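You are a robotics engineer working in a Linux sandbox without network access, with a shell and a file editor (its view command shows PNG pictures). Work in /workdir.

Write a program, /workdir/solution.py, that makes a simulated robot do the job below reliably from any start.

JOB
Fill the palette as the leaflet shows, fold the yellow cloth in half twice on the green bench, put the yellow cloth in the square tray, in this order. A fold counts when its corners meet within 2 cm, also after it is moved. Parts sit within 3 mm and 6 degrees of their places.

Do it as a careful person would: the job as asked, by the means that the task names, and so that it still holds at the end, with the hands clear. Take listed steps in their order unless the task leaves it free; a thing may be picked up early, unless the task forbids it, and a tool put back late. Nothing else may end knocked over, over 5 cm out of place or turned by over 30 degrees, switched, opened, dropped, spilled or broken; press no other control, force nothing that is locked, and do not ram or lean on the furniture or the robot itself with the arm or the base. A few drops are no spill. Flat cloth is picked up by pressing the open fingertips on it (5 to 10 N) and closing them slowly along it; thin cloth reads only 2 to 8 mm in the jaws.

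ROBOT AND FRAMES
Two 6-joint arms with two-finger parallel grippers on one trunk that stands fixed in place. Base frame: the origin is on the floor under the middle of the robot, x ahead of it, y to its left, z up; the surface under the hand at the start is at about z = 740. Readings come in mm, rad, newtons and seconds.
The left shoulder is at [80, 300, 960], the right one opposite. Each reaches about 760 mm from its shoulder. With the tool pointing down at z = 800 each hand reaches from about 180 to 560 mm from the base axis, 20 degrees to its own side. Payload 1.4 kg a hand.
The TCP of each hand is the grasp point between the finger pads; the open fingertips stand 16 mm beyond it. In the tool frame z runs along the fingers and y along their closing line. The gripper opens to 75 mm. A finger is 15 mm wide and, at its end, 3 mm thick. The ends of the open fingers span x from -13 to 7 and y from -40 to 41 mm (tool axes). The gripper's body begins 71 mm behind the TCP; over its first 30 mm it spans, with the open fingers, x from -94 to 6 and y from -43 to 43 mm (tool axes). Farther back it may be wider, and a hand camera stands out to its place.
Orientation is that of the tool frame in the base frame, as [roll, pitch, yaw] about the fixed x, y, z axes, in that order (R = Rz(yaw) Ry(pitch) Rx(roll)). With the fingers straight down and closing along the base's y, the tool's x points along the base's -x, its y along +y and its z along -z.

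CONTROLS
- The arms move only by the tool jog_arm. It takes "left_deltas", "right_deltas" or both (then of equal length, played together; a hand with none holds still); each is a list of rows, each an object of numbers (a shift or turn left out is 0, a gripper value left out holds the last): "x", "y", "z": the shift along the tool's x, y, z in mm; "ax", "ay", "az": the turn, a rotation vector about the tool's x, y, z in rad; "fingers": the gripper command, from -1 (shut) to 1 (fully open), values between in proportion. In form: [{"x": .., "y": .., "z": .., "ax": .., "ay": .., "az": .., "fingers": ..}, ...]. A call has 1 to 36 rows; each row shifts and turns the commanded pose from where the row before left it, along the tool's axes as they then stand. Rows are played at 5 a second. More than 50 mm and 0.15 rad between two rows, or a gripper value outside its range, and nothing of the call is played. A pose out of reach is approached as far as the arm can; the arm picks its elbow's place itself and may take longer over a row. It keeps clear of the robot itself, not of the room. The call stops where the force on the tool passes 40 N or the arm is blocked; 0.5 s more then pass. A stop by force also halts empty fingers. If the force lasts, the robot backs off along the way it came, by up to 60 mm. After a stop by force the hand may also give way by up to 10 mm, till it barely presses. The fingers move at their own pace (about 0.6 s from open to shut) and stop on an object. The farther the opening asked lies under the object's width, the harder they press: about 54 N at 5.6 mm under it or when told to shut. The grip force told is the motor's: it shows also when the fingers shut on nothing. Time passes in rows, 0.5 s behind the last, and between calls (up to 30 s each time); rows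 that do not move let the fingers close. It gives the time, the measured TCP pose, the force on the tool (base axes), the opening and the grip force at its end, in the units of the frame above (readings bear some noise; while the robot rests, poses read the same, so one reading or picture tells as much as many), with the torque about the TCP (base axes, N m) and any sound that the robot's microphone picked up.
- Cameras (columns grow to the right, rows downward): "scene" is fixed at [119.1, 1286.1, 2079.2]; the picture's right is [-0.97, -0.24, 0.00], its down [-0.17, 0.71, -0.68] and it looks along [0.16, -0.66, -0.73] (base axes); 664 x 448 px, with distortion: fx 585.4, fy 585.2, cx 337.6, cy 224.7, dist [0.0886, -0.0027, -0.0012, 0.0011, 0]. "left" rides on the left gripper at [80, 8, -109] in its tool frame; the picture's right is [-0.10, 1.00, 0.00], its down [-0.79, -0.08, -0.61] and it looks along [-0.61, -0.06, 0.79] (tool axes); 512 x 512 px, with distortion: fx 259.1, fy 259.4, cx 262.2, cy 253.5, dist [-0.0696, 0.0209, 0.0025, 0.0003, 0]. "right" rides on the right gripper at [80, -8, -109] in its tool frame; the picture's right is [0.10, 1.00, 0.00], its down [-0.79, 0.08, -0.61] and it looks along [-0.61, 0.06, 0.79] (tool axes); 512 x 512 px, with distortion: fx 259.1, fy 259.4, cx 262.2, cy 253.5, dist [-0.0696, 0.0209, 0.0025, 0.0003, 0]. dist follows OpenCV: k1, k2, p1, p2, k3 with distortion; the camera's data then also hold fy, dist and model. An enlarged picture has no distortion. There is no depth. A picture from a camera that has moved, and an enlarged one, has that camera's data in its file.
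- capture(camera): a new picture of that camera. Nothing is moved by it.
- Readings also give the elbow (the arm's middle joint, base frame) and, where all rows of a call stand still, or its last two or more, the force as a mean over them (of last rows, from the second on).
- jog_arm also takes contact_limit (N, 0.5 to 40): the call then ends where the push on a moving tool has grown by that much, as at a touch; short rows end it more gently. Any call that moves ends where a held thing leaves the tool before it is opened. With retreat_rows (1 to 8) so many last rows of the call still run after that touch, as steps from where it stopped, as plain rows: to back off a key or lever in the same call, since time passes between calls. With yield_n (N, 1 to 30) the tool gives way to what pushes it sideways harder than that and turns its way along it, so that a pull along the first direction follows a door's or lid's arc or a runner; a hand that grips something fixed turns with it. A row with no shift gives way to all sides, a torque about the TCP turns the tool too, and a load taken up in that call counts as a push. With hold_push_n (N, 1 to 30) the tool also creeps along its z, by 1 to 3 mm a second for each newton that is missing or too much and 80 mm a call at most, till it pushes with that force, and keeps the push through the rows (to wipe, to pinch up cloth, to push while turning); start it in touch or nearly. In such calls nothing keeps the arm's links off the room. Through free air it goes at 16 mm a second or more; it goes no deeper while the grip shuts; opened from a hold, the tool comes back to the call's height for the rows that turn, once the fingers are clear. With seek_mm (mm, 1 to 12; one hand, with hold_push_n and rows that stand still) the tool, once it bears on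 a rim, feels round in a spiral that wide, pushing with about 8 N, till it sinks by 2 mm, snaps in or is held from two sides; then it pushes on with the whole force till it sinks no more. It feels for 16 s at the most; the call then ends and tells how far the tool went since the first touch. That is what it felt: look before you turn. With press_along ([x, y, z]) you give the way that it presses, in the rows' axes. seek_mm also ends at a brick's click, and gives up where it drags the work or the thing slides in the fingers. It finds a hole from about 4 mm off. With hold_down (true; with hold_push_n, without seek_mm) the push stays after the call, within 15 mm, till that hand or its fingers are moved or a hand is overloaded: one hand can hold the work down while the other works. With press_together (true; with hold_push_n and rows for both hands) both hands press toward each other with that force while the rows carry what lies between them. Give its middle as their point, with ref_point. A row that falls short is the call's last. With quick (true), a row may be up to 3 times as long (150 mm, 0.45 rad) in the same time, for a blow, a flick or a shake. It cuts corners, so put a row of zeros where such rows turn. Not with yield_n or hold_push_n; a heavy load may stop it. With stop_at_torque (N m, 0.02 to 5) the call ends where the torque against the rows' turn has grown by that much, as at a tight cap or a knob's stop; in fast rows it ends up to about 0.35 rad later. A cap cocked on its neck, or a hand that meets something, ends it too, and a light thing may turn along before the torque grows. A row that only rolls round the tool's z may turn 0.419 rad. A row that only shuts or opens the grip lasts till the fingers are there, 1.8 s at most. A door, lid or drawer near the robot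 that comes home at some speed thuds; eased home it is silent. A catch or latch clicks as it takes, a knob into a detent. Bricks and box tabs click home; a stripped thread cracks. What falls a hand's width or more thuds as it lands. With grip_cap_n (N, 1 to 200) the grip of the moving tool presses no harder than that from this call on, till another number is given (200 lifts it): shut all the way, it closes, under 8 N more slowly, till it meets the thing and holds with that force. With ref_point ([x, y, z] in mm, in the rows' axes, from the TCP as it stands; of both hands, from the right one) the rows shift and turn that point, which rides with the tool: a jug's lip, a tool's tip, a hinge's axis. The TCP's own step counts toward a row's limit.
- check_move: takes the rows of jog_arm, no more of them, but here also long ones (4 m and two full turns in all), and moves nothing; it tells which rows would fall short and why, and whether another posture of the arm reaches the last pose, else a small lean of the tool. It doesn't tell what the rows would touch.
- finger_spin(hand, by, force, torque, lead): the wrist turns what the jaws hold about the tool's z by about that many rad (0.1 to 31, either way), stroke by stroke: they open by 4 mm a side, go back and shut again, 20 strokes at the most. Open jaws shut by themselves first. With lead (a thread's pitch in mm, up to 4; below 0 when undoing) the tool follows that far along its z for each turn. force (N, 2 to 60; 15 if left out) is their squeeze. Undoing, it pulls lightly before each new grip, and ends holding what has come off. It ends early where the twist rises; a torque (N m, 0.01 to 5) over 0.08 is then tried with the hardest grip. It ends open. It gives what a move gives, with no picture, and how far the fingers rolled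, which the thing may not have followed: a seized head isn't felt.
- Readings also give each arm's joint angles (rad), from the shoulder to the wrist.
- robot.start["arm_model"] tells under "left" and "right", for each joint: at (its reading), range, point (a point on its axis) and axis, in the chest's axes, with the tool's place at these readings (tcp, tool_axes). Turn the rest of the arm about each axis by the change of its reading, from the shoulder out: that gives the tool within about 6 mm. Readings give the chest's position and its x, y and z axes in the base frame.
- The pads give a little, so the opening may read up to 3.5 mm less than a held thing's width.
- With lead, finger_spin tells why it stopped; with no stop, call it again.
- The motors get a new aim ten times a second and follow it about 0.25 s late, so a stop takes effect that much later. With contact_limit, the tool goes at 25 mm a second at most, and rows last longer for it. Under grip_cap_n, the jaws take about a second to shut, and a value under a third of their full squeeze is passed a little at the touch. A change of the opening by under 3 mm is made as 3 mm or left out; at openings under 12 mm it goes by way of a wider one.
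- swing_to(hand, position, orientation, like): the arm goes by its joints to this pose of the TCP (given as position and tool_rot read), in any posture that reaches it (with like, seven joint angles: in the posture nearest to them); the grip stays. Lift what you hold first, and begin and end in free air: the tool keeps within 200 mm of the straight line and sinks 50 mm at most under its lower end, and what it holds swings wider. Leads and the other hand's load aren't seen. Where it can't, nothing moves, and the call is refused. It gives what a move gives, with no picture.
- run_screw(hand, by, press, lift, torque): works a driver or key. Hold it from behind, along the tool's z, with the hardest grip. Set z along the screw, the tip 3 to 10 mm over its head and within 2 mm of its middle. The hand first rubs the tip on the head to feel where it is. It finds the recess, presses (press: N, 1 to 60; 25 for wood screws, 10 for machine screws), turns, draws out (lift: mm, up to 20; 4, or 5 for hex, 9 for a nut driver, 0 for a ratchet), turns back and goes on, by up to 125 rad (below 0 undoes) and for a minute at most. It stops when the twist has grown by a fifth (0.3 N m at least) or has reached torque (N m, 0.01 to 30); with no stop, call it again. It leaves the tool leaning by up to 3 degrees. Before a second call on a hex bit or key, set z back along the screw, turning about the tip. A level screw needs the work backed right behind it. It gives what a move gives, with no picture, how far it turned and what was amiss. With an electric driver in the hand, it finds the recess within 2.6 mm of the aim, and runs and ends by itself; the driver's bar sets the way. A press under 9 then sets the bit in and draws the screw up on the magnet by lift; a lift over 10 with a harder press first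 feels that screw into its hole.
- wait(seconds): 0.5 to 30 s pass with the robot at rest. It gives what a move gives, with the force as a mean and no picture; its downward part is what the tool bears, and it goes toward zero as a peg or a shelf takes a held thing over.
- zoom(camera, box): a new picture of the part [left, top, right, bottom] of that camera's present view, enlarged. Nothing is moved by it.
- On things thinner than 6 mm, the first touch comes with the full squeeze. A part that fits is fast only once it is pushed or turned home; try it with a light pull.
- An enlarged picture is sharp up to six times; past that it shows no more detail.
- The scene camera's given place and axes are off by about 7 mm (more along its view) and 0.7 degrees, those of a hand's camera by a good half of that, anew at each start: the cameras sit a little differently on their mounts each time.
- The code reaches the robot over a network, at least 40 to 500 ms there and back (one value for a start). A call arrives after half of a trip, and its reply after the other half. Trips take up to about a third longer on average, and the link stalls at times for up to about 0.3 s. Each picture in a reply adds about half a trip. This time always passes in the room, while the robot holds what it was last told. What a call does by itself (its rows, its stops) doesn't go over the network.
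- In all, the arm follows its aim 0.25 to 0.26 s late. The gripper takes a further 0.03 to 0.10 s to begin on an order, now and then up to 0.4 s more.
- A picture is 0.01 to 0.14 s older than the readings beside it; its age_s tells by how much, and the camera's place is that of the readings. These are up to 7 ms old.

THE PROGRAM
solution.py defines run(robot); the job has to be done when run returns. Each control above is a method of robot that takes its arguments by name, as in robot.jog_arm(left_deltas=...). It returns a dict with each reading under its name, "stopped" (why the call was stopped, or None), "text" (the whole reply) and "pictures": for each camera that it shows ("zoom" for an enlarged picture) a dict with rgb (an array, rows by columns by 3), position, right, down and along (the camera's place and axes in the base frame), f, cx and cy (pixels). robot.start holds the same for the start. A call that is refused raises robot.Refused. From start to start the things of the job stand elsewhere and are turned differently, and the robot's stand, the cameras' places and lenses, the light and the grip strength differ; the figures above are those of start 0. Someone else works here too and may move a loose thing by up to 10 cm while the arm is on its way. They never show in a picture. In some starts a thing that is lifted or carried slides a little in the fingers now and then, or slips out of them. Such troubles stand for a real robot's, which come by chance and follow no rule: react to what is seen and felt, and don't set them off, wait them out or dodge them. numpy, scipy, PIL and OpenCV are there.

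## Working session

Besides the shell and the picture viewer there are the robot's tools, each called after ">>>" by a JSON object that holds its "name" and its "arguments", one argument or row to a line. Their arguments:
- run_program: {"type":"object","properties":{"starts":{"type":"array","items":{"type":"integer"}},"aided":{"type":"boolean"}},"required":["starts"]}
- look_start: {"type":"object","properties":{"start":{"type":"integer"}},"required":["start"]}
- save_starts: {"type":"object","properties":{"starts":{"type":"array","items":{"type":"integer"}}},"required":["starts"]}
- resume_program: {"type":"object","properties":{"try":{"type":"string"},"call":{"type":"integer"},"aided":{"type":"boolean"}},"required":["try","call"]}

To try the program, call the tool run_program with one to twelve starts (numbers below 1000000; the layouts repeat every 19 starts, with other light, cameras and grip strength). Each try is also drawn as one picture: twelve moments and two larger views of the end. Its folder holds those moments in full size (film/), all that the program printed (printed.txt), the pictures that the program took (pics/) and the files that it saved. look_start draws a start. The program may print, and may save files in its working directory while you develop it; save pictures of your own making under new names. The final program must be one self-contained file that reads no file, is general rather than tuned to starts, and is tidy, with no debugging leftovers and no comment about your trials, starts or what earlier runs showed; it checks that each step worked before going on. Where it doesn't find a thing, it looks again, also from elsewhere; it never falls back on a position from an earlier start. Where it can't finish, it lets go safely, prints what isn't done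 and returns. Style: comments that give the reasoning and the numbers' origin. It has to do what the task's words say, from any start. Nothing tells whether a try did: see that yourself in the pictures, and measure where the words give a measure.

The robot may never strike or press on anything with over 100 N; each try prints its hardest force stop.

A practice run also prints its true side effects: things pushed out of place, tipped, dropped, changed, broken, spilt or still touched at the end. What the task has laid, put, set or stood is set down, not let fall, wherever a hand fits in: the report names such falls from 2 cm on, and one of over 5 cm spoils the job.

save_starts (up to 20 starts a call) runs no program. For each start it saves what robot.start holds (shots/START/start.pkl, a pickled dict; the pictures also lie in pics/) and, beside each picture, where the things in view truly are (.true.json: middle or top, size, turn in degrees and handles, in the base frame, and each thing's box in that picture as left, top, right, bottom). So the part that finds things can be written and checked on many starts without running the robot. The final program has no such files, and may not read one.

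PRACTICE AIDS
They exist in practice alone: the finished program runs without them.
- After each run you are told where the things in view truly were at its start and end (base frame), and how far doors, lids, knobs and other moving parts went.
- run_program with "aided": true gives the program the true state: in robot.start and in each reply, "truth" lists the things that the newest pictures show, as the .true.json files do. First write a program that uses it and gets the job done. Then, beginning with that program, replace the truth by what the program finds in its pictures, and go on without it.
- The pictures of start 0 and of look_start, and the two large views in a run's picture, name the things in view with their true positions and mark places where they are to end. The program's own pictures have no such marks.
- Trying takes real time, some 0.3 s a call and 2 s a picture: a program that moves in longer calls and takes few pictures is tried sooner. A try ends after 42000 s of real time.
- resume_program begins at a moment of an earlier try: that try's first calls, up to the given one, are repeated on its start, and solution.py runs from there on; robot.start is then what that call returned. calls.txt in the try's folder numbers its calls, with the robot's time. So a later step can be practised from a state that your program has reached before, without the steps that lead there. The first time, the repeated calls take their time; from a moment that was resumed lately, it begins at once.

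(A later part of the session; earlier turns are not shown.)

View /workdir/v/a.png

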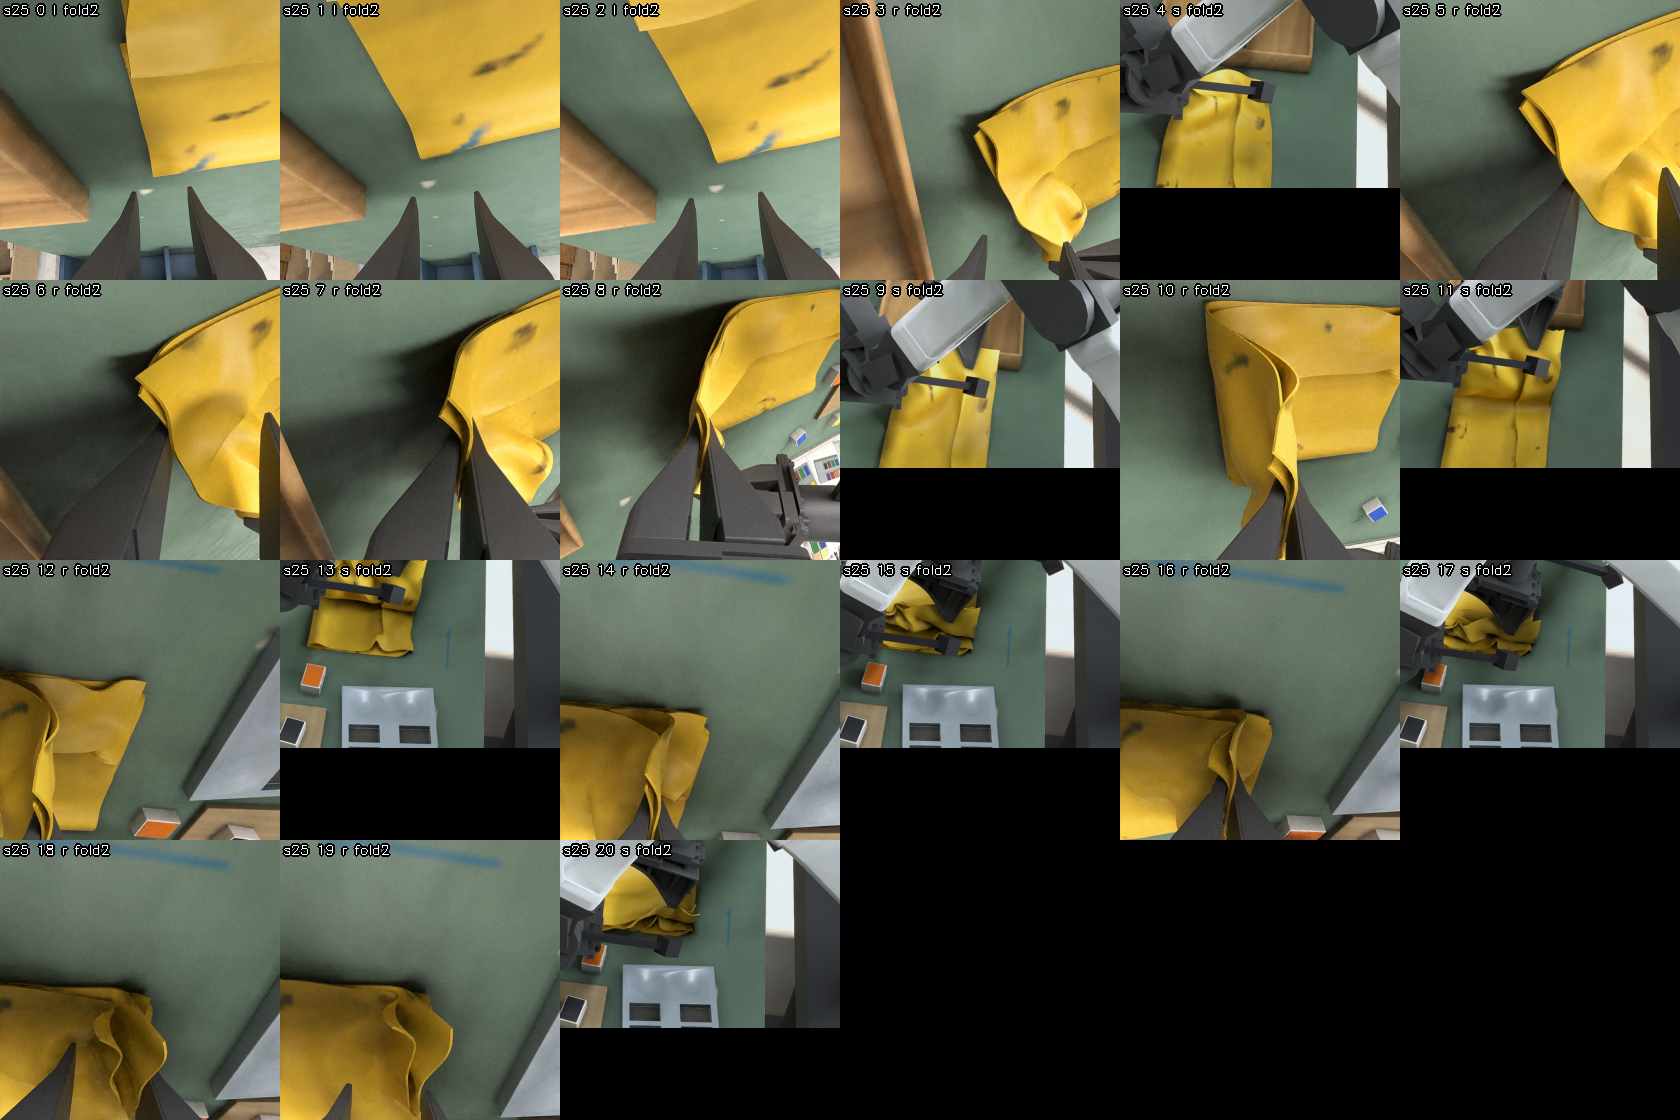

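```bash
cd /workdir; ls; ls runs | tail -5; wc -l src/*.py; cat exp/e25.py
```

```text
__pycache__
cal
dry.sh
exp
mk.sh
pics
runs
shots
solution.py
src
src_028
src_029
src_033
src_034
src_035
start0
v
038_start9
039_start25
040_start25
041_start25
042_start25
   355 src/10_base.py
   163 src/20_view.py
   246 src/30_calib.py
   219 src/35_bench.py
   225 src/40_pans.py
   317 src/45_fill.py
    49 src/50_tray.py
   188 src/60_clothsee.py
   449 src/70_fold.py
  2211 total
def shots(F,p,size=260,scene=True):
    rig=F.rig; rig.look(rig.right,p,size*0.6)
    if scene: scene_at(rig,p,size)
def fold_again(self):
    rig, frame = self.rig, self.cloth.frame()
    left, right = rig.arms
    way = unit(frame[2] + frame[3] - frame[0] - frame[1])
    far = np.cross(way, UP); held=lambda:apply(inverse(right.pose),own()[IDX][2:]).round().tolist()
    rig.move_both({right: [above(right), self.sideways(right, frame[0] - way * 130 + far * 40 + UP * 110, way, -0.7)],
                   left: [above(left), self.sideways(left, frame[1] + way * 110 + UP * 110, way)]}, opening=DEV_OPEN)
    rig.move(left, self.sideways(left, frame[1] - far * 22 + UP * 90, way))
    self.plough(left, frame[1], -far * 22, way, DEV_BITE, 2, 1.2)
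    start = tips_of(left.pose); report('  pinched')
    h,s,n=DEV_LIFT; lifted=lambda k,p: self.sideways(left, start + (way*s - far*n + UP*h)*k, way, p, DEV_LL)
    rig.move(left, lifted(0.4,0.3), lifted(0.7,0.9), lifted(1,0.9), step=15)
    def shovel(tip,opening):
        T=self.sideways(right, tip+UP*15, way, DEV_RP, DEV_RL)
        return shifted(T, T[:3,1]*np.sign(T[:3,1]@way)*(opening/2+1.5)-UP*15)
    rig.move(right, shovel(frame[0] + far*55 - way*30 + UP*45, DEV_OPEN)); report('  lift')
    corner=outermost(rig.look(right,frame[0]+far*30,170),frame[0]+far*15,-unit(way+far),50); scene_at(rig,frame[0]+far*45,260)
    C=own()[IDX]; note('   corner seen',corner,'true',C[3],C[2],'left tips',tips_of(left.pose))
    corner=at_height(corner,BENCH); rim=unit(unit(at_height(tips_of(left.pose)-corner,0))+far)
    at=lambda along,inside,up,opening=DEV_OPEN: shovel(corner+rim*along+way*inside+UP*up,opening)
    rig.move(right, at(DEV_FIRST,-12,16), step=15); rig.settle({right:at(DEV_FIRST,-12,16)},1.5,2)
    rig.play({right:[at(DEV_FIRST,-12,DEV_UP), at(DEV_FIRST-3,DEV_IN-2,DEV_UP)]},step=6); report('  under'); note('   tips',tips_of(right.pose)-tips_of(at(DEV_FIRST-3,DEV_IN-2,DEV_UP)),right.force); shots(self,corner+rim*30,200,False)
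    rig.play({right:[at(DEV_ALONG,DEV_IN,DEV_UP)]},step=6); report('  slid'); note('   tips',tips_of(right.pose)-tips_of(at(DEV_ALONG,DEV_IN,DEV_UP)),right.force); shots(self,corner+rim*30,200,False)
    for w in (DEV_OPEN*0.6,DEV_OPEN*0.3,0): rig.play({right:[at(DEV_ALONG,DEV_IN,DEV_UP+4,w)]},step=5,opening=w)
    rig.fingers([right],0,2); report('  gripped w %.1f'%right.width); note('   held',held()); shots(self,corner+rim*30,200,False)
    bite=tips_of(right.pose)-corner; along=norm(bite[:2]-way[:2]*DEV_IN); flap={right:DEV_IN+2,left:DEV_BITE-BEYOND-4}
    apart=norm(tips_of(left.pose)-tips_of(right.pose))-4; note('   bite',bite,'along',round(along),'apart',round(apart))
    C=own()[IDX]; lower=at_height((C[0]+C[1])/2,BENCH)
    offs={right:far*along-way*flap[right], left:far*(along+apart)-way*flap[left]}
    first=lower-way*(SIDE-2*flap[right])+far*((frame[0]-frame[3])@far)
    def over(short,up,k):
        poses={}
        for arm in rig.arms:
            share=1-short/(SIDE-2*flap[right]); turns=np.array(DEV_TURNS[arm.name]); turns=turns[0]+k*(turns[1]-turns[0])
            poses[arm]=self.sideways(arm, first+share*(lower-first)+offs[arm]+way*(arm is left)*(1-share)*2*(flap[left]-flap[right])+UP*up, way, *turns)
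        return poses
    def go(*stations,step=22): rig.move_both({arm:[over(*s)[arm] for s in stations] for arm in rig.arms},step=step)
    go((245,62,0.1),step=15); report('  up'); note('   held',held()); shots(self,tips_of(right.pose))
    C=own()[IDX]
    if min(C[2:,2])<BENCH+15 and not FAKE: return None
    go((195,100,0.3),(135,115,0.6)); report('  mid'); shots(self,tips_of(right.pose)-UP*40)
    go((85,108,0.8),(50,85,1)); report('  close'); note('   held',held(),'seen',outermost(rig.look(right,lower,200),lower,unit(way-far),50)); scene_at(rig,lower,260)
    C=own()[IDX]; lower=at_height((C[0]+C[1])/2,BENCH)+way*DEV_MORE
    go((30,58,1),(10,34,1),step=12); report('  low'); shots(self,lower)
    go((0,DEV_H2,1),step=12); rig.settle(over(0,DEV_H2,1),2.5,1)
    report('  over'); note('   tips', [tips_of(arm.pose) for arm in rig.arms],'held',held()); shots(self,lower)
    rig.fingers([left], 24, 2)
    rig.move(left, shifted(left.pose, UP * 10 - left.pose[:3, 2] * 45), step=12); report('  left off')
    rig.fingers([right], DEV_W2, 2); report('  open'); rig.look(right,lower,150)
    rig.move(right, shifted(right.pose, UP * 40), step=10)
    report('  free'); shots(self,lower)
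    rig.move_both({arm: [above(arm, BENCH + 100, shifted(arm.pose, way * arm.side * 30))] for arm in rig.arms})
    return lower
Folder.fold_again=fold_again
DEV_PINCH2=pinch; DEV_BOTH=lambda arm:True
DEV_BITE=34; DEV_LIFT=(62,12,6); DEV_LL=0.2; DEV_RP=-0.7; DEV_RL=0.25; DEV_OPEN=40; DEV_FIRST=52; DEV_ALONG=30; DEV_IN=13; DEV_UP=2
DEV_H2=18; DEV_W2=36; DEV_MORE=2
DEV_TURNS=dict(left=[(0.9,0.15),(0.95,0.05)],right=[(-0.7,0.2),(-0.1,0.3)])
def main(rig,pal):
    global FAKE; FAKE='Fake' in str(type(rig.robot.r))
    LIMIT[:]=[520,3,time.time()-T0+1500]; F=restore(rig,pal,'036',158); L,R=rig.arms; t0=time.time()
    TAG[0]='fold2'; rig.wait(); low=F.fold_again()
    if low is None: print('not both'); return
    TAG[0]='stack'; print('fold2',np.round(report('FOLD2')),round(time.time()-t0))
```

```bash
cd /workdir; cat src/70_fold.py
```

```text
# ------------------------------------------------------------------ spreading and folding the cloth

PRESS = 7.0   # N, within the 5 to 10 that flat cloth needs
BEYOND = 6.0  # the outer finger stands on the bench this far beyond the cloth, and ploughs its rim into the jaws
ASIDE = 25.0  # an edge is held this far from its corner
FLAP = 30.0   # so much cloth goes into the jaws, and lies ahead of them once it has unrolled
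LAYER = 1.0   # the cloth's thickness under a finger
ONE_LAYER = 2.85  # a loop of one layer reads 1.6 to 2.8 mm in the jaws
PARTINGS = np.array([level(angle) for angle in np.pi / 2 + 0.15 * np.arange(-8, 9)])
# More lean toward the other hand, and lean away from the robot.
EASINGS = sorted(((lean, out) for lean in np.arange(-5, 8) / 10 for out in np.arange(10) / 10), key=lambda easing: abs(easing[0]) + easing[1])


def extents(arm, T):
    """How far a hand, its wrist and its shoulder reach toward the other arm's side, for each of the PARTINGS."""
    wrist = apply(arm.read_of(T), -WRIST_TO_TCP)
    along = arm.side * np.vstack([apply(T, hand_points(42)), wrist, arm.base]) @ PARTINGS.T
    along[-2:] -= 75  # with a gap of 35 mm, the wrists stay 10 mm farther apart than the robot demands
    return -along.min(0)


class Hold:
    """Where the fingertips are to stand at an end of the cloth, and along which heading the jaws close there."""

    def __init__(self, end, turn):
        """At a flat corner they plough the edge that leaves its diagonal at `turn`; anything else they take from both sides."""
        self.end = end
        self.lean = self.floor = None  # the hand's lean, and the fingertips' height as read on the bench
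        if end.flat:
            self.opening, self.aside, self.across = 36.0, ASIDE, heading(end.inward) - turn
            self.tips = end.point + level(heading(end.inward) + turn) * self.aside + level(self.across) * (self.opening / 2 - BEYOND)
        else:
            self.opening, self.aside, self.across = 44.0, 13.0, heading(end.inward) + np.pi / 2
            self.tips = end.point + end.inward * self.aside

    def moved_by(self, view):
        """How far from its place a picture from close by shows the end; None if it isn't there."""
        end = self.end
        last = outermost(view, end.point + UP * end.height, -end.inward, 32)
        if last is not None and not end.flat:
            places = yellow_near(view, last, 36) - last
            aside = places[places @ end.inward < 17] @ level(self.across)
            last = last + level(self.across) * (aside.min() + aside.max()) / 2
            self.opening = np.clip(np.ptp(aside) + 14, 34, 56)
        return None if last is None else at_height(last - end.point, 0)


class Folder:
    """Spreads the cloth between palette and tray, folds it twice and lays it in the tray."""

    def __init__(self, rig, palette):
        self.rig, self.palette = rig, palette
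        self.bench = self.tray = self.tray_home = self.cloth = None
        self.place = None  # the middle of the spread cloth
        self.hem = None    # the x of the folded cloth's near edge
        self.line = None   # the y midway between the hands that hold it
        self.holds = {}
        self.used = []     # places where the jaws have just let go of the cloth

    # ---- making room

    def make_room(self):
        """Chooses where the cloth is to lie, and slides the tray to the right of that place."""
        for _ in range(3):
            bench = self.bench = survey(self.rig, self.palette)
            self.tray = find_tray(bench.views)
            self.tray_home = self.tray if self.tray_home is None else self.tray_home
            points = bench.grid.points(BENCH)
            self.hem = max(bench.near + 35, 285)  # nearer than that, a hand's camera meets the robot
            x, y = points[..., 0], points[..., 1]
            off_tray = np.abs(apply(inverse(self.tray), points)[..., :2]).max(2) > TRAY_HALF + 25
            board = ndimage.binary_opening(bench.wood & off_tray & (bench.to_cloth > 12), iterations=4)
            left_end = y[(bench.palette | board) & (x > 240) & (x < self.hem + SIDE) & (y > 0)].min(initial=400)
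            # The tray's middle stays 50 mm from the bench's end, which pictures show up to 15 mm too far out.
            last, apart = bench.right_end + 65, TRAY_HALF + 75 + SIDE / 2
            middle = min(left_end - SIDE / 2 - 10, np.clip(last + apart, 30, 50))
            # Where the leaflet stands close, the open cloth has to lie nearer than the folded one.
            far = bench.far[abs(y[:, 0] - middle) < SIDE / 2].min()
            self.place = np.array([np.clip(far - SIDE - 10, max(bench.near + 35, 245), self.hem) + SIDE / 2, middle, BENCH])
            goal = pose([self.hem + 86, max(last, min(middle - apart, self.tray[1, 3])), TRAY_FLOOR])
            note('room', self.place, 'tray', self.tray[:3, 3], round(heading(self.tray[:3, 0]), 2), 'goal', goal[:3, 3], 'true', TRUTH['square tray']['centre'], 'end', round(bench.right_end))
            if norm(goal[:3, 3] - self.tray[:3, 3]) < 20 and abs(heading(self.tray[:3, 0])) < 0.12:
                return
            slide_tray(self.rig, bench, self.tray, goal)
        raise Disturbed("the tray doesn't make way")

    # ---- taking hold

    def ways_to(self, arm, hold):
        """The poses, each with its cost, in which the fingers come down on a hold beside the palette and the tray."""
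        ways = []
        for turn in (0, 0.2, -0.2) if hold.end.flat else (0, 0.3, -0.3, 0.6, -0.6, 0.9, -0.9):
            for cost, T in stances(self.bench, arm, hold.tips, hold.across + turn):
                fingers = apply(T, finger_points(hold.opening))
                on_palette = within(*apply(inverse(self.palette), fingers).T[:2], np.add(PALETTE_HALF, 3))
                on_wall = abs(np.abs(apply(inverse(self.tray), fingers)[:, :2]).max(1) - TRAY_HALF + 3) < 8
                if not (on_palette | on_wall).any():
                    ways.append((cost + 0.9 * abs(turn), T))
        return ways

    def grips_for(self, holds):
        """The cheapest stances ({arm: pose}) for two holds ({arm: Hold}) that leave a gap between the hands, or None."""
        costs, poses = [], []
        for arm, hold in holds.items():
            # Each hand has to face the other's hold, or the edge between them twists.
            line = unit(holds[self.rig.other(arm)].tips - hold.tips)
            ways = [(cost, T) for cost, T in self.ways_to(arm, hold) if level(yaw_of(T)) @ line > -0.2]
            costs.append([cost for cost, _ in ways])
            poses.append([T for _, T in ways])
        if not all(poses):
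            return None
        reach = [np.array([extents(arm, T) for T in each]) for arm, each in zip(holds, poses)]
        cost = np.add.outer(*costs)
        cost[(reach[0][:, None] + reach[1][None]).min(2) > -35] = np.inf
        best = np.unravel_index(cost.argmin(), cost.shape)
        return {arm: each[index] for arm, each, index in zip(holds, poses, best)} if cost[best] < np.inf else None

    def pairs(self):
        """Pairs of ends, the likeliest neighbouring corners first: (holds, 1 if the cloth lies on the robot's side of them, else -1)."""
        cloth, pairs = self.cloth, []
        ends = cloth.ends()
        for left, right in ((a, b) for a in ends for b in ends if a.point[1] > b.point[1] + 60):
            line = right.point - left.point
            beyond = np.mean((cloth.points - left.point) @ np.cross(UP, line) > 0)
            # Neighbours are at most a side apart, and have most of the cloth on one side of their line.
            cost = 3.5 * max(0, min(beyond, 1 - beyond) - 0.2) + 4 * (norm(line) > SIDE + 25) - norm(line) / 180
            cost += 1.2 * max(0, abs(heading(line) + np.pi / 2) - 0.4)
            # A pleat or twist that was held only falls out when the cloth hangs from its other ends.
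            cost += sum(0.9 * any(norm(end.point - point) < 70 for point in self.used) - end.merit for end in (left, right))
            way = 1 if beyond < 0.5 else -1
            pairs.append((cost, {self.rig.left: Hold(left, way * np.pi / 4), self.rig.right: Hold(right, -way * np.pi / 4)}, way))
        return [pair[1:] for pair in sorted(pairs, key=lambda pair: pair[0])]

    def catch(self, arm, T, hold):
        """Pinches an end of the cloth, after a close look at it, till the jaws hold it."""
        rig = self.rig
        for attempt in range(3):
            rig.move(arm, above(arm, BENCH + 40, T), opening=hold.opening)
            moved = hold.moved_by(rig.look(arm, hold.end.point, 140))
            note('  sight', arm.name, hold.end.flat, hold.end.point, moved, 'true', min(own() - hold.end.point, key=norm), 'log', len(LOG) - 1)
            if moved is None:
                self.used.append(hold.end.point)
                raise Disturbed("the cloth isn't where it was")
            T, hold.end.point = eased(arm, shifted(T, moved)), hold.end.point + moved
            pinch(rig, arm, T, hold.opening, PRESS)
            slid, w0 = tips_of(arm.pose) - tips_of(T), arm.width
            hold.floor = tips_of(arm.pose)[2]
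            rig.play({arm: [above(arm, BENCH + 22, arm.pose)]}, step=10)
            note('  pinch', arm.name, 'slid', slid, 'w', w0, arm.width, 'lean', round(np.arccos(-T[2, 2]), 2), 'yaw', round(yaw_of(T) / DEG), 'held', min(apply(inverse(arm.pose), own()), key=norm))
            if arm.width > 1.2:
                hold.lean = np.arcsin(T[:3, 2] @ level(yaw_of(T)))
                self.holds[arm] = hold
                return
            rig.fingers([arm], 30, 2)
            rig.move(arm, above(arm, BENCH + 40, arm.pose), step=15)
            T, hold.opening = shifted(T, (level(hold.across) if hold.end.flat else hold.end.inward) * 3), hold.opening + 6
        raise Disturbed("the jaws don't catch the cloth")

    def take(self, grips, holds):
        """Brings the hands in from their own sides, and takes both holds, the doubtful one first."""
        wide = {arm: arm.within_reach(shifted(T, [0, arm.side * 50, 110])) for arm, T in grips.items()}
        self.rig.move_both({arm: [above(arm), wide[arm], above(arm, BENCH + 70, T)] for arm, T in grips.items()}, opening=40)
        self.holds = {}
        for arm in sorted(grips, key=lambda arm: holds[arm].end.flat):
            self.catch(arm, grips[arm], holds[arm])

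    def let_go(self, arms, opening=30):
        self.rig.fingers(arms, opening, 2)
        self.rig.move_both({arm: [above(arm, tips_of(arm.pose)[2] + 45, arm.pose)] for arm in arms}, step=20)

    def put_down(self):
        """After a mishap: lowers what the hands still hold onto the middle of the bench, and lets go of it."""
        rig = self.rig
        holding = [arm for arm in rig.arms if arm.opening == 0 and arm.width > 0.3 and tips_of(arm.pose)[2] > BENCH + 60]
        if holding:
            half = np.clip(self.span() / 2, 90, 120) if len(holding) == 2 else 0
            if len(holding) == 1:
                idle = rig.other(holding[0])
                rig.move(idle, above(idle), parked(idle), opening=40)
            rig.play({arm: [leaning(arm, self.place + [x, arm.side * half, up], -arm.side * (np.pi / 2 if half else 0), 0.03)
                            for x, up in ((-100, 240), (60, 25))] for arm in holding}, step=30)
        self.let_go(rig.arms)

    def span(self):
        return norm(tips_of(self.rig.left.pose) - tips_of(self.rig.right.pose))

    def holding(self, arm, tips, along=0.0):
        """A hand's pose with the cloth between it and the other one; the held edge is square to the heading `along`."""
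        for more, out in EASINGS:
            T = on_tips(tips, rot_y(-out) @ hand_down(along - arm.side * np.pi / 2, max(self.holds[arm].lean, 0.1) + more))
            if self.bench.allows(arm, T, BENCH + 38, 0.05, 0) and extents(arm, T)[len(PARTINGS) // 2] + arm.side * self.line < -17:
                return T
        raise Disturbed("the cloth's place is out of reach")

    def carry(self, half, *stations, step=25, **options):
        """Both hands go through stations (x, height over the bench), `half` to each side of the line."""
        self.rig.move_both({arm: [self.holding(arm, np.array([x, self.line + arm.side * half, BENCH + up])) for x, up in stations]
                            for arm in self.rig.arms}, step=step, loaded=True, **options)
        if min(arm.width for arm in self.rig.arms) < 0.3:
            raise Disturbed("the cloth slipped out of a hand")

    def hang(self, x):
        """Lifts the cloth clear of the bench and draws its held edge out; gives half the distance between the hands."""
        rig, holds = self.rig, self.holds.values()
        self.line = self.place[1] - sum(arm.side * hold.aside for arm, hold in self.holds.items()) / 2
        # Between two flat corners the edge's length is known, and it needn't be pulled taut.
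        slack = SIDE - norm(np.subtract(*[hold.end.point for hold in holds]))
        most = (self.span() + max(0, slack)) / 2 + 2 if all(hold.end.flat for hold in holds) else SIDE / 2
        half = most if slack < 20 and most < SIDE / 2 else max(80, self.span() / 2 - 8)
        middle = np.mean([tips_of(arm.pose) for arm in rig.arms], axis=0)
        rig.move_both({arm: [above(arm, BENCH + 70, arm.pose)] for arm in rig.arms}, step=25)
        self.carry(half, (np.clip(middle[0], 330, 430), 190), (x, SIDE + 5), step=35)
        # The joints give about 1.5 mm a newton, so hands that stay 5 mm behind pull with some 3 N.
        while half - self.span() / 2 < 5.5 and half < most:
            half = min(half + 13, most)
            self.carry(half, (x, SIDE + 5))
        report('  hang'); note('  half', round(self.span() / 2), round(most))
        return min(half, self.span() / 2 + 1)

    # ---- spreading

    def swing(self, half, hem, way, *stations):
        """Swings the hanging cloth down away from the robot (way 1) or toward it, so that it trails out flat behind x = hem."""
        self.carry(half, (hem - way * 30, 310), step=35)
        self.rig.wait(0.5)
        # A hem that touches down steeply or slowly may roll under.
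        self.carry(half, *[(hem + way * along, up) for along, up in ((60, 275), *stations)], step=45, quick=True)

    def lay_out(self, half, way):
        """Lays all of the hanging cloth down, and lets go; a far hem is kept within easy reach."""
        hem = self.place[0] - SIDE / 2 if way > 0 else min(self.place[0] + SIDE / 2, 565)
        self.swing(half, hem, way, (190, 150), (250, 65))
        self.carry(half, (hem + way * 280, 30), step=30)
        report('  laid')
        self.used = [tips_of(arm.pose) for arm in self.rig.arms]
        self.let_go(self.rig.arms)

    # ---- the first fold

    def near_edge(self):
        """The holds for the first fold, if the cloth lies open with two neighbouring corners toward the robot; else None."""
        frame = self.cloth.frame()
        left, right = (self.cloth.corner_near(point, 45) for point in (frame[3], frame[0]))
        if self.cloth.area < 0.72 * SIDE ** 2 or not (left and right):
            return None
        line = right.point - left.point
        if max(left.doubt, right.doubt) > 3 or not -20 < norm(line) - SIDE < 20:
            return None
        return {arm: Hold(End(corner.point, level(heading(line) + turn), 1, True, corner.height), -arm.side * np.pi / 4)
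                for arm, corner, turn in zip(self.rig.arms, (left, right), (np.pi / 4, 3 * np.pi / 4))}

    def sight_hem(self, guesses, reach):
        """Where the hem's corners would lie if they were flat, from their two edges; None if one isn't there."""
        corners, inward = {}, unit(np.subtract(*guesses.values()))
        onward = np.cross(inward, UP)
        for arm, guess in guesses.items():
            view, outward = self.rig.look(arm, guess + onward * 30, 240), inward * arm.side
            tip = outermost(view, guess, unit(outward - onward), reach)
            if tip is None:
                return None
            edges = [outermost(view, tip + along * 40, out, 35, 6) for along, out in ((-outward, -onward), (onward, outward))]
            note('   sight', arm.name, 'tip', tip, 'edges', edges, 'true', min(own(), key=lambda p: norm(p - tip) + p[2]), 'log', len(LOG) - 1)
            hem, side = (tip if edge is None else edge for edge in edges)
            corners[arm] = at_height(hem + outward * ((side - hem) @ outward), BENCH)
        return corners

    def over_hem(self, corners, half, *stations, step=20):
        """Both hands take their corners through stations (distance behind the hem's corners, height over the bench)."""
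        left, right = self.rig.arms
        along = heading(corners[left] - corners[right]) - np.pi / 2
        middle = (corners[left] + corners[right]) / 2
        paths = {arm: [self.holding(arm, at_height(middle, hold.floor) + rot_z(along) @ [behind, arm.side * half, up], along)
                       for behind, up in stations] for arm, hold in self.holds.items()}
        self.rig.move_both(paths, step=step)
        return {arm: path[-1] for arm, path in paths.items()}

    def lay_hem(self, half):
        """Lays the lower half of the hanging cloth away from the robot, and comes back over it; gives the hem's corners or None."""
        arms, hem = self.rig.arms, self.hem
        self.swing(half, hem, 1, (160, 155))
        self.carry(half, (hem + 215, 100), (hem + 185, 112), (hem + 148, 110), step=24)
        report('  back')
        corners = self.sight_hem({arm: np.array([hem + 5, self.place[1] + arm.side * SIDE / 2, BENCH]) for arm in arms}, 60)
        if corners is None:
            note('  no hem'); return None
        line = corners[arms[0]] - corners[arms[1]]
        if abs(norm(line) - SIDE) > 18 or abs(line[0]) > 55:
            note('  bad hem', line); return None
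        # Cloth doesn't slide on cloth, so the fold has to roll to its place while the upper half is still in the air.
        self.over_hem(corners, half, (95, 98), (57, 74))
        report('  near')
        return self.sight_hem(corners, 36) or corners

    def fold_once(self, half):
        """Lays the lower half of the hanging cloth on the bench and the upper half onto it; tells whether it could."""
        rig = self.rig
        for _ in range(2):
            corners = self.lay_hem(half)
            if corners:
                break
            self.carry(half, (self.hem + 140, 200), (self.hem + 20, SIDE + 20), step=35)
            rig.wait(1.0)
        else:
            return False
        rig.settle(self.over_hem(corners, half, (FLAP + 6, 44), (DEV_FLAP, DEV_H), step=14), 2, 2)
        tips = [at_height(tips_of(arm.pose), hold.floor) for arm, hold in self.holds.items()]
        report('  over'); note('   tips', [tips_of(arm.pose) for arm in rig.arms], 'corners', list(corners.values()), 'floor', [round(self.holds[a].floor) for a in rig.arms]); [rig.look(arm, corners[arm] + [20, 0, 0], 170) for arm in rig.arms]
        self.let_go(rig.arms)
        report('DROPPED'); [rig.look(arm, corners[arm] + [20, 0, 0], 170) for arm in rig.arms]
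        # The rim sticks where it lands, and leaves a ridge; pressed at four places, that gives way toward the rim.
        across, middle = unit(corners[rig.left] - corners[rig.right]), np.mean(tips, axis=0)
        pats = {arm: leaning(arm, at_height(middle, hold.floor) + across * arm.side * DEV_PAT - np.cross(across, UP) * DEV_NEARER, heading(across) - np.pi / 2) for arm, hold in self.holds.items()}
        rig.move_both({arm: [shifted(T, UP * up) for up in (55, 28)] for arm, T in pats.items()}, opening=70)
        rig.play({arm: [shifted(T, -UP * 3)] for arm, T in pats.items()}, step=10, loaded=True)
        report('  patting'); note('   tips', [tips_of(arm.pose) for arm in rig.arms], [arm.force for arm in rig.arms])
        rig.play({arm: [shifted(T, UP * 55)] for arm, T in pats.items()}, step=20)
        return True

    # ---- the second fold, and the tray

    def sideways(self, arm, tips, way, pitch=0.0, lean=0.0):
        """A hand's pose with the jaws closing along `way`, and pitched toward it; more, or leant outward, where the reach needs it."""
        for more, out in EASINGS:
            T = pitched(on_tips(tips, hand_down(heading(way) - np.pi / 2, lean + out)), way, pitch + arm.side * more)
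            if more >= 0 and self.bench.allows(arm, T, BENCH + 30, 0.05, 24):
                return T
        raise Disturbed("a point is out of reach")

    def ploughing(self, arm, rim, way, opening, lean, slant):
        """The level stance from which a hand ploughs a rim, leant outward as far as the whole stroke needs."""
        for out, turn in sorted(((out, turn) for out in np.arange(15) / 20 for turn in np.arange(7) * -0.15), key=lambda each: each[0] + 1.5 * abs(each[1] - slant)):
            closing = level(heading(way) + turn)
            T = on_tips(rim + closing * (opening / 2 - BEYOND + 6 * turn), hand_down(heading(closing) - np.pi / 2, lean + out))
            # Under the push, the hand may give some millimetres toward the robot.
            stroke = [pitched(shifted(T, closing * go + [give, 0, up]), -closing, tilt)
                      for give in (-5, 1) for go, up, tilt in ((-3, -5, 0.05), (-3, 12, 0.05), (opening / 4, 0, 0.17))]
            if all(self.bench.allows(arm, each, BENCH + 25, 0.04, opening) for each in stroke):
                return T
        raise Disturbed("the cloth's rim is out of reach")

    def plough(self, arm, corner, along, way, opening, layers, least, lean=0.0, slant=0.0):
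        """Takes all layers at the cloth's right edge, `along` it from a corner; `way` points into the cloth.

        Gives the place in the cloth that the inner finger took hold of, from that corner.
        """
        rig = self.rig
        for _ in range(3):
            T = self.ploughing(arm, corner + along, way, opening, lean, slant)
            rig.move(arm, above(arm, BENCH + 45, T), opening=opening)
            view = rig.look(arm, corner + along, 200); c0 = corner
            if norm(along) > 0:
                corner = outermost(view, corner, -unit(way + unit(along)), 45)
            rim = None if corner is None else outermost(view, corner + along, -way, 40, 8)
            if rim is None:
                raise Disturbed("the cloth isn't where it was")
            corner = at_height(corner, BENCH)
            rim = corner + along + way * ((rim - corner - along) @ way)
            note('  rim', arm.name, 'corner', corner, corner - c0, 'rim', rim, 'log', len(LOG) - 1); before = own()
            T = self.ploughing(arm, rim, way, opening, lean, slant)
            DEV_PINCH2(rig, arm, T, opening, PRESS + 2, level(yaw_of(T) + np.pi / 2), LAYER * layers)
            note('  PLOUGH', opening, 'slid', tips_of(arm.pose) - tips_of(T), 'w', arm.width, 'lean', round(np.arccos(-T[2, 2]), 2), round(yaw_of(T), 2), (own() - before).astype(int).tolist(), 'held', apply(inverse(arm.pose), own()).astype(int).tolist())
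            rig.play({arm: [above(arm, tips_of(arm.pose)[2] + 16, pitched(arm.pose, way, -0.1 * (arm is rig.right)))]}, step=10)
            if arm.width > least and DEV_BOTH(arm):
                return tips_of(T) + level(yaw_of(T) + np.pi / 2) * opening / 2 - corner
            rig.play({arm: [shifted(arm.pose, -UP * 12)]}, step=10)
            self.let_go([arm])
            opening += 4
        raise Disturbed("the jaws don't catch the cloth")

    def fold_again(self):
        """Turns the right half of the doubled cloth over onto the left half, like a page."""
        rig, frame = self.rig, self.cloth.frame()
        left, right = rig.arms
        way = unit(frame[2] + frame[3] - frame[0] - frame[1])
        far = np.cross(way, UP)
        lower = self.cloth.corner_near(frame[3], 30)
        lower = frame[3] + UP * 6 if lower is None else lower.point + UP * np.clip(lower.height, 0, 20)
        waiting = self.sideways(right, frame[1] - way * 130 + UP * 110, way, 0, -0.3)
        rig.move_both({left: [above(left), self.sideways(left, frame[0] + way * 60 + far * 30 + UP * 110, way)],
                       right: [above(right), waiting]}, opening=40)
        starts = {}
        for arm in (left, right)[::DEV_ORDER]:
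            if arm is left:
                bite = self.plough(left, frame[0], far * DEV_ALONG, way, DEV_BITE, 2, 1.5, 0, DEV_SLANT)
            else:
                self.plough(right, frame[1], -far * 22, way, 38, 2, 1.5, -0.3)
            starts[arm] = at_height(tips_of(arm.pose), BENCH)
            # Pitched, the first hand makes room for the second one.
            pitch = 0.92 if arm is left else -0.3
            lifted = self.sideways(arm, starts[arm] + (way * 16 + UP * 30 if arm is left else UP * 26), way, pitch, 0 if arm is left else -0.3)
            rig.move(arm, lifted, step=15)
            report('  lifted')
        # The ploughs draw the strip along by as much as the hand came to meet it.
        lower = lower + way * ((starts[left] - lower) @ way + SIDE - bite @ way + 3)
        note('   pred', lower)

        def over(short, up):
            """The hands' poses `short` of where the cloth in their jaws would end on the lower corners."""
            poses = {}
            for arm, start in starts.items():
                flap = np.clip(SIDE - (lower - start) @ way, 20, 50)
                end = at_height(lower, BENCH) - way * flap + far * ((bite + start - starts[left]) @ far)
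                share = 1 - short / (SIDE - 2 * FLAP)
                turns = (0.95, 0.0) if arm is left else (-0.4, 0.35 * share - 0.25)
                poses[arm] = self.sideways(arm, start + share * (end - start) + UP * up, way, *turns)
            return poses

        def go(*stations, step=22):
            rig.move_both({arm: [over(*station)[arm] for station in stations] for arm in rig.arms}, step=step)
            if min(left.width, right.width) < 1:
                raise Disturbed("the cloth slipped out of a hand")

        # The fold rolls only one way, so the page stays some 12 mm slack till the lower corners have been seen.
        go((215, 62)); report('  up'); rig.look(left, starts[left] - bite, 220)
        go((170, 95), (120, 105), (75, 100), (48, 80), (36, 60))
        seen = outermost(rig.look(left, lower, 220), lower, unit(way - far), 50)
        report('  close'); note('   lower', lower, 'seen', seen, 'log', len(LOG) - 1)
        lower = lower if seen is None else seen
        note('   bite', bite, 'flap', [round(SIDE - (lower - start) @ way) for start in (starts[left], starts[right])])
        last = (DEV_SHORT, DEV_H2)
        go((DEV_SHORT + 10, 44), last, step=12)
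        rig.settle(over(*last), 2.5, 1)
        report('  over'); note('   tips', [tips_of(arm.pose) for arm in rig.arms]); rig.look(left, lower, 200)
        # The left hand draws back along its fingers, which unrolls the loop that it held.
        rig.fingers([right], 24, 2)
        rig.move(right, shifted(right.pose, UP * 8 - right.pose[:3, 2] * 40), step=12)
        rig.fingers([left], DEV_W2, 2); report('  open')
        rig.move(left, shifted(left.pose, way * 45 + UP * 10), step=10)
        report('  free')
        rig.move_both({arm: [above(arm, BENCH + 100, shifted(arm.pose, way * arm.side * 30))] for arm in starts})
        return lower

    def put_in_tray(self):
        """Takes the folded cloth by its last fold, where no corner is, and draws it over the tray's wall."""
        rig, arm, frame = self.rig, self.rig.right, self.cloth.frame()
        way, across = unit(frame[2] + frame[3] - frame[0] - frame[1]), self.tray[:3, 1]
        rig.move_both({rig.left: [above(rig.left), parked(rig.left)], arm: [above(arm), self.sideways(arm, (frame[0] + frame[1]) / 2 + UP * 110, way)]})
        self.plough(arm, (frame[0] + frame[1]) / 2, np.zeros(3), way, 46, 4, 5.6)
        start = at_height(tips_of(arm.pose), BENCH)
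        rig.move(arm, self.sideways(arm, start - way * 10 + UP * 35, way), step=15)
        report('  lifted'); scene_at(rig, start, 380)
        stations = [(TRAY_HALF + 40, 50), (TRAY_HALF - 20, 55), (-35, 45), (-58, 15)]
        rig.move(arm, *[self.sideways(arm, self.tray[:3, 3] + across * along + UP * up, across) for along, up in stations[:2]], step=22)
        report('  wall')
        rig.move(arm, *[self.sideways(arm, self.tray[:3, 3] + across * along + UP * up, across) for along, up in stations[2:]], step=16)
        report('  laid'); note('   tips', tips_of(arm.pose), 'tray', self.tray[:3, 3], TRUTH['square tray']['centre'], 'w', arm.width)
        self.let_go([arm], 26)
```

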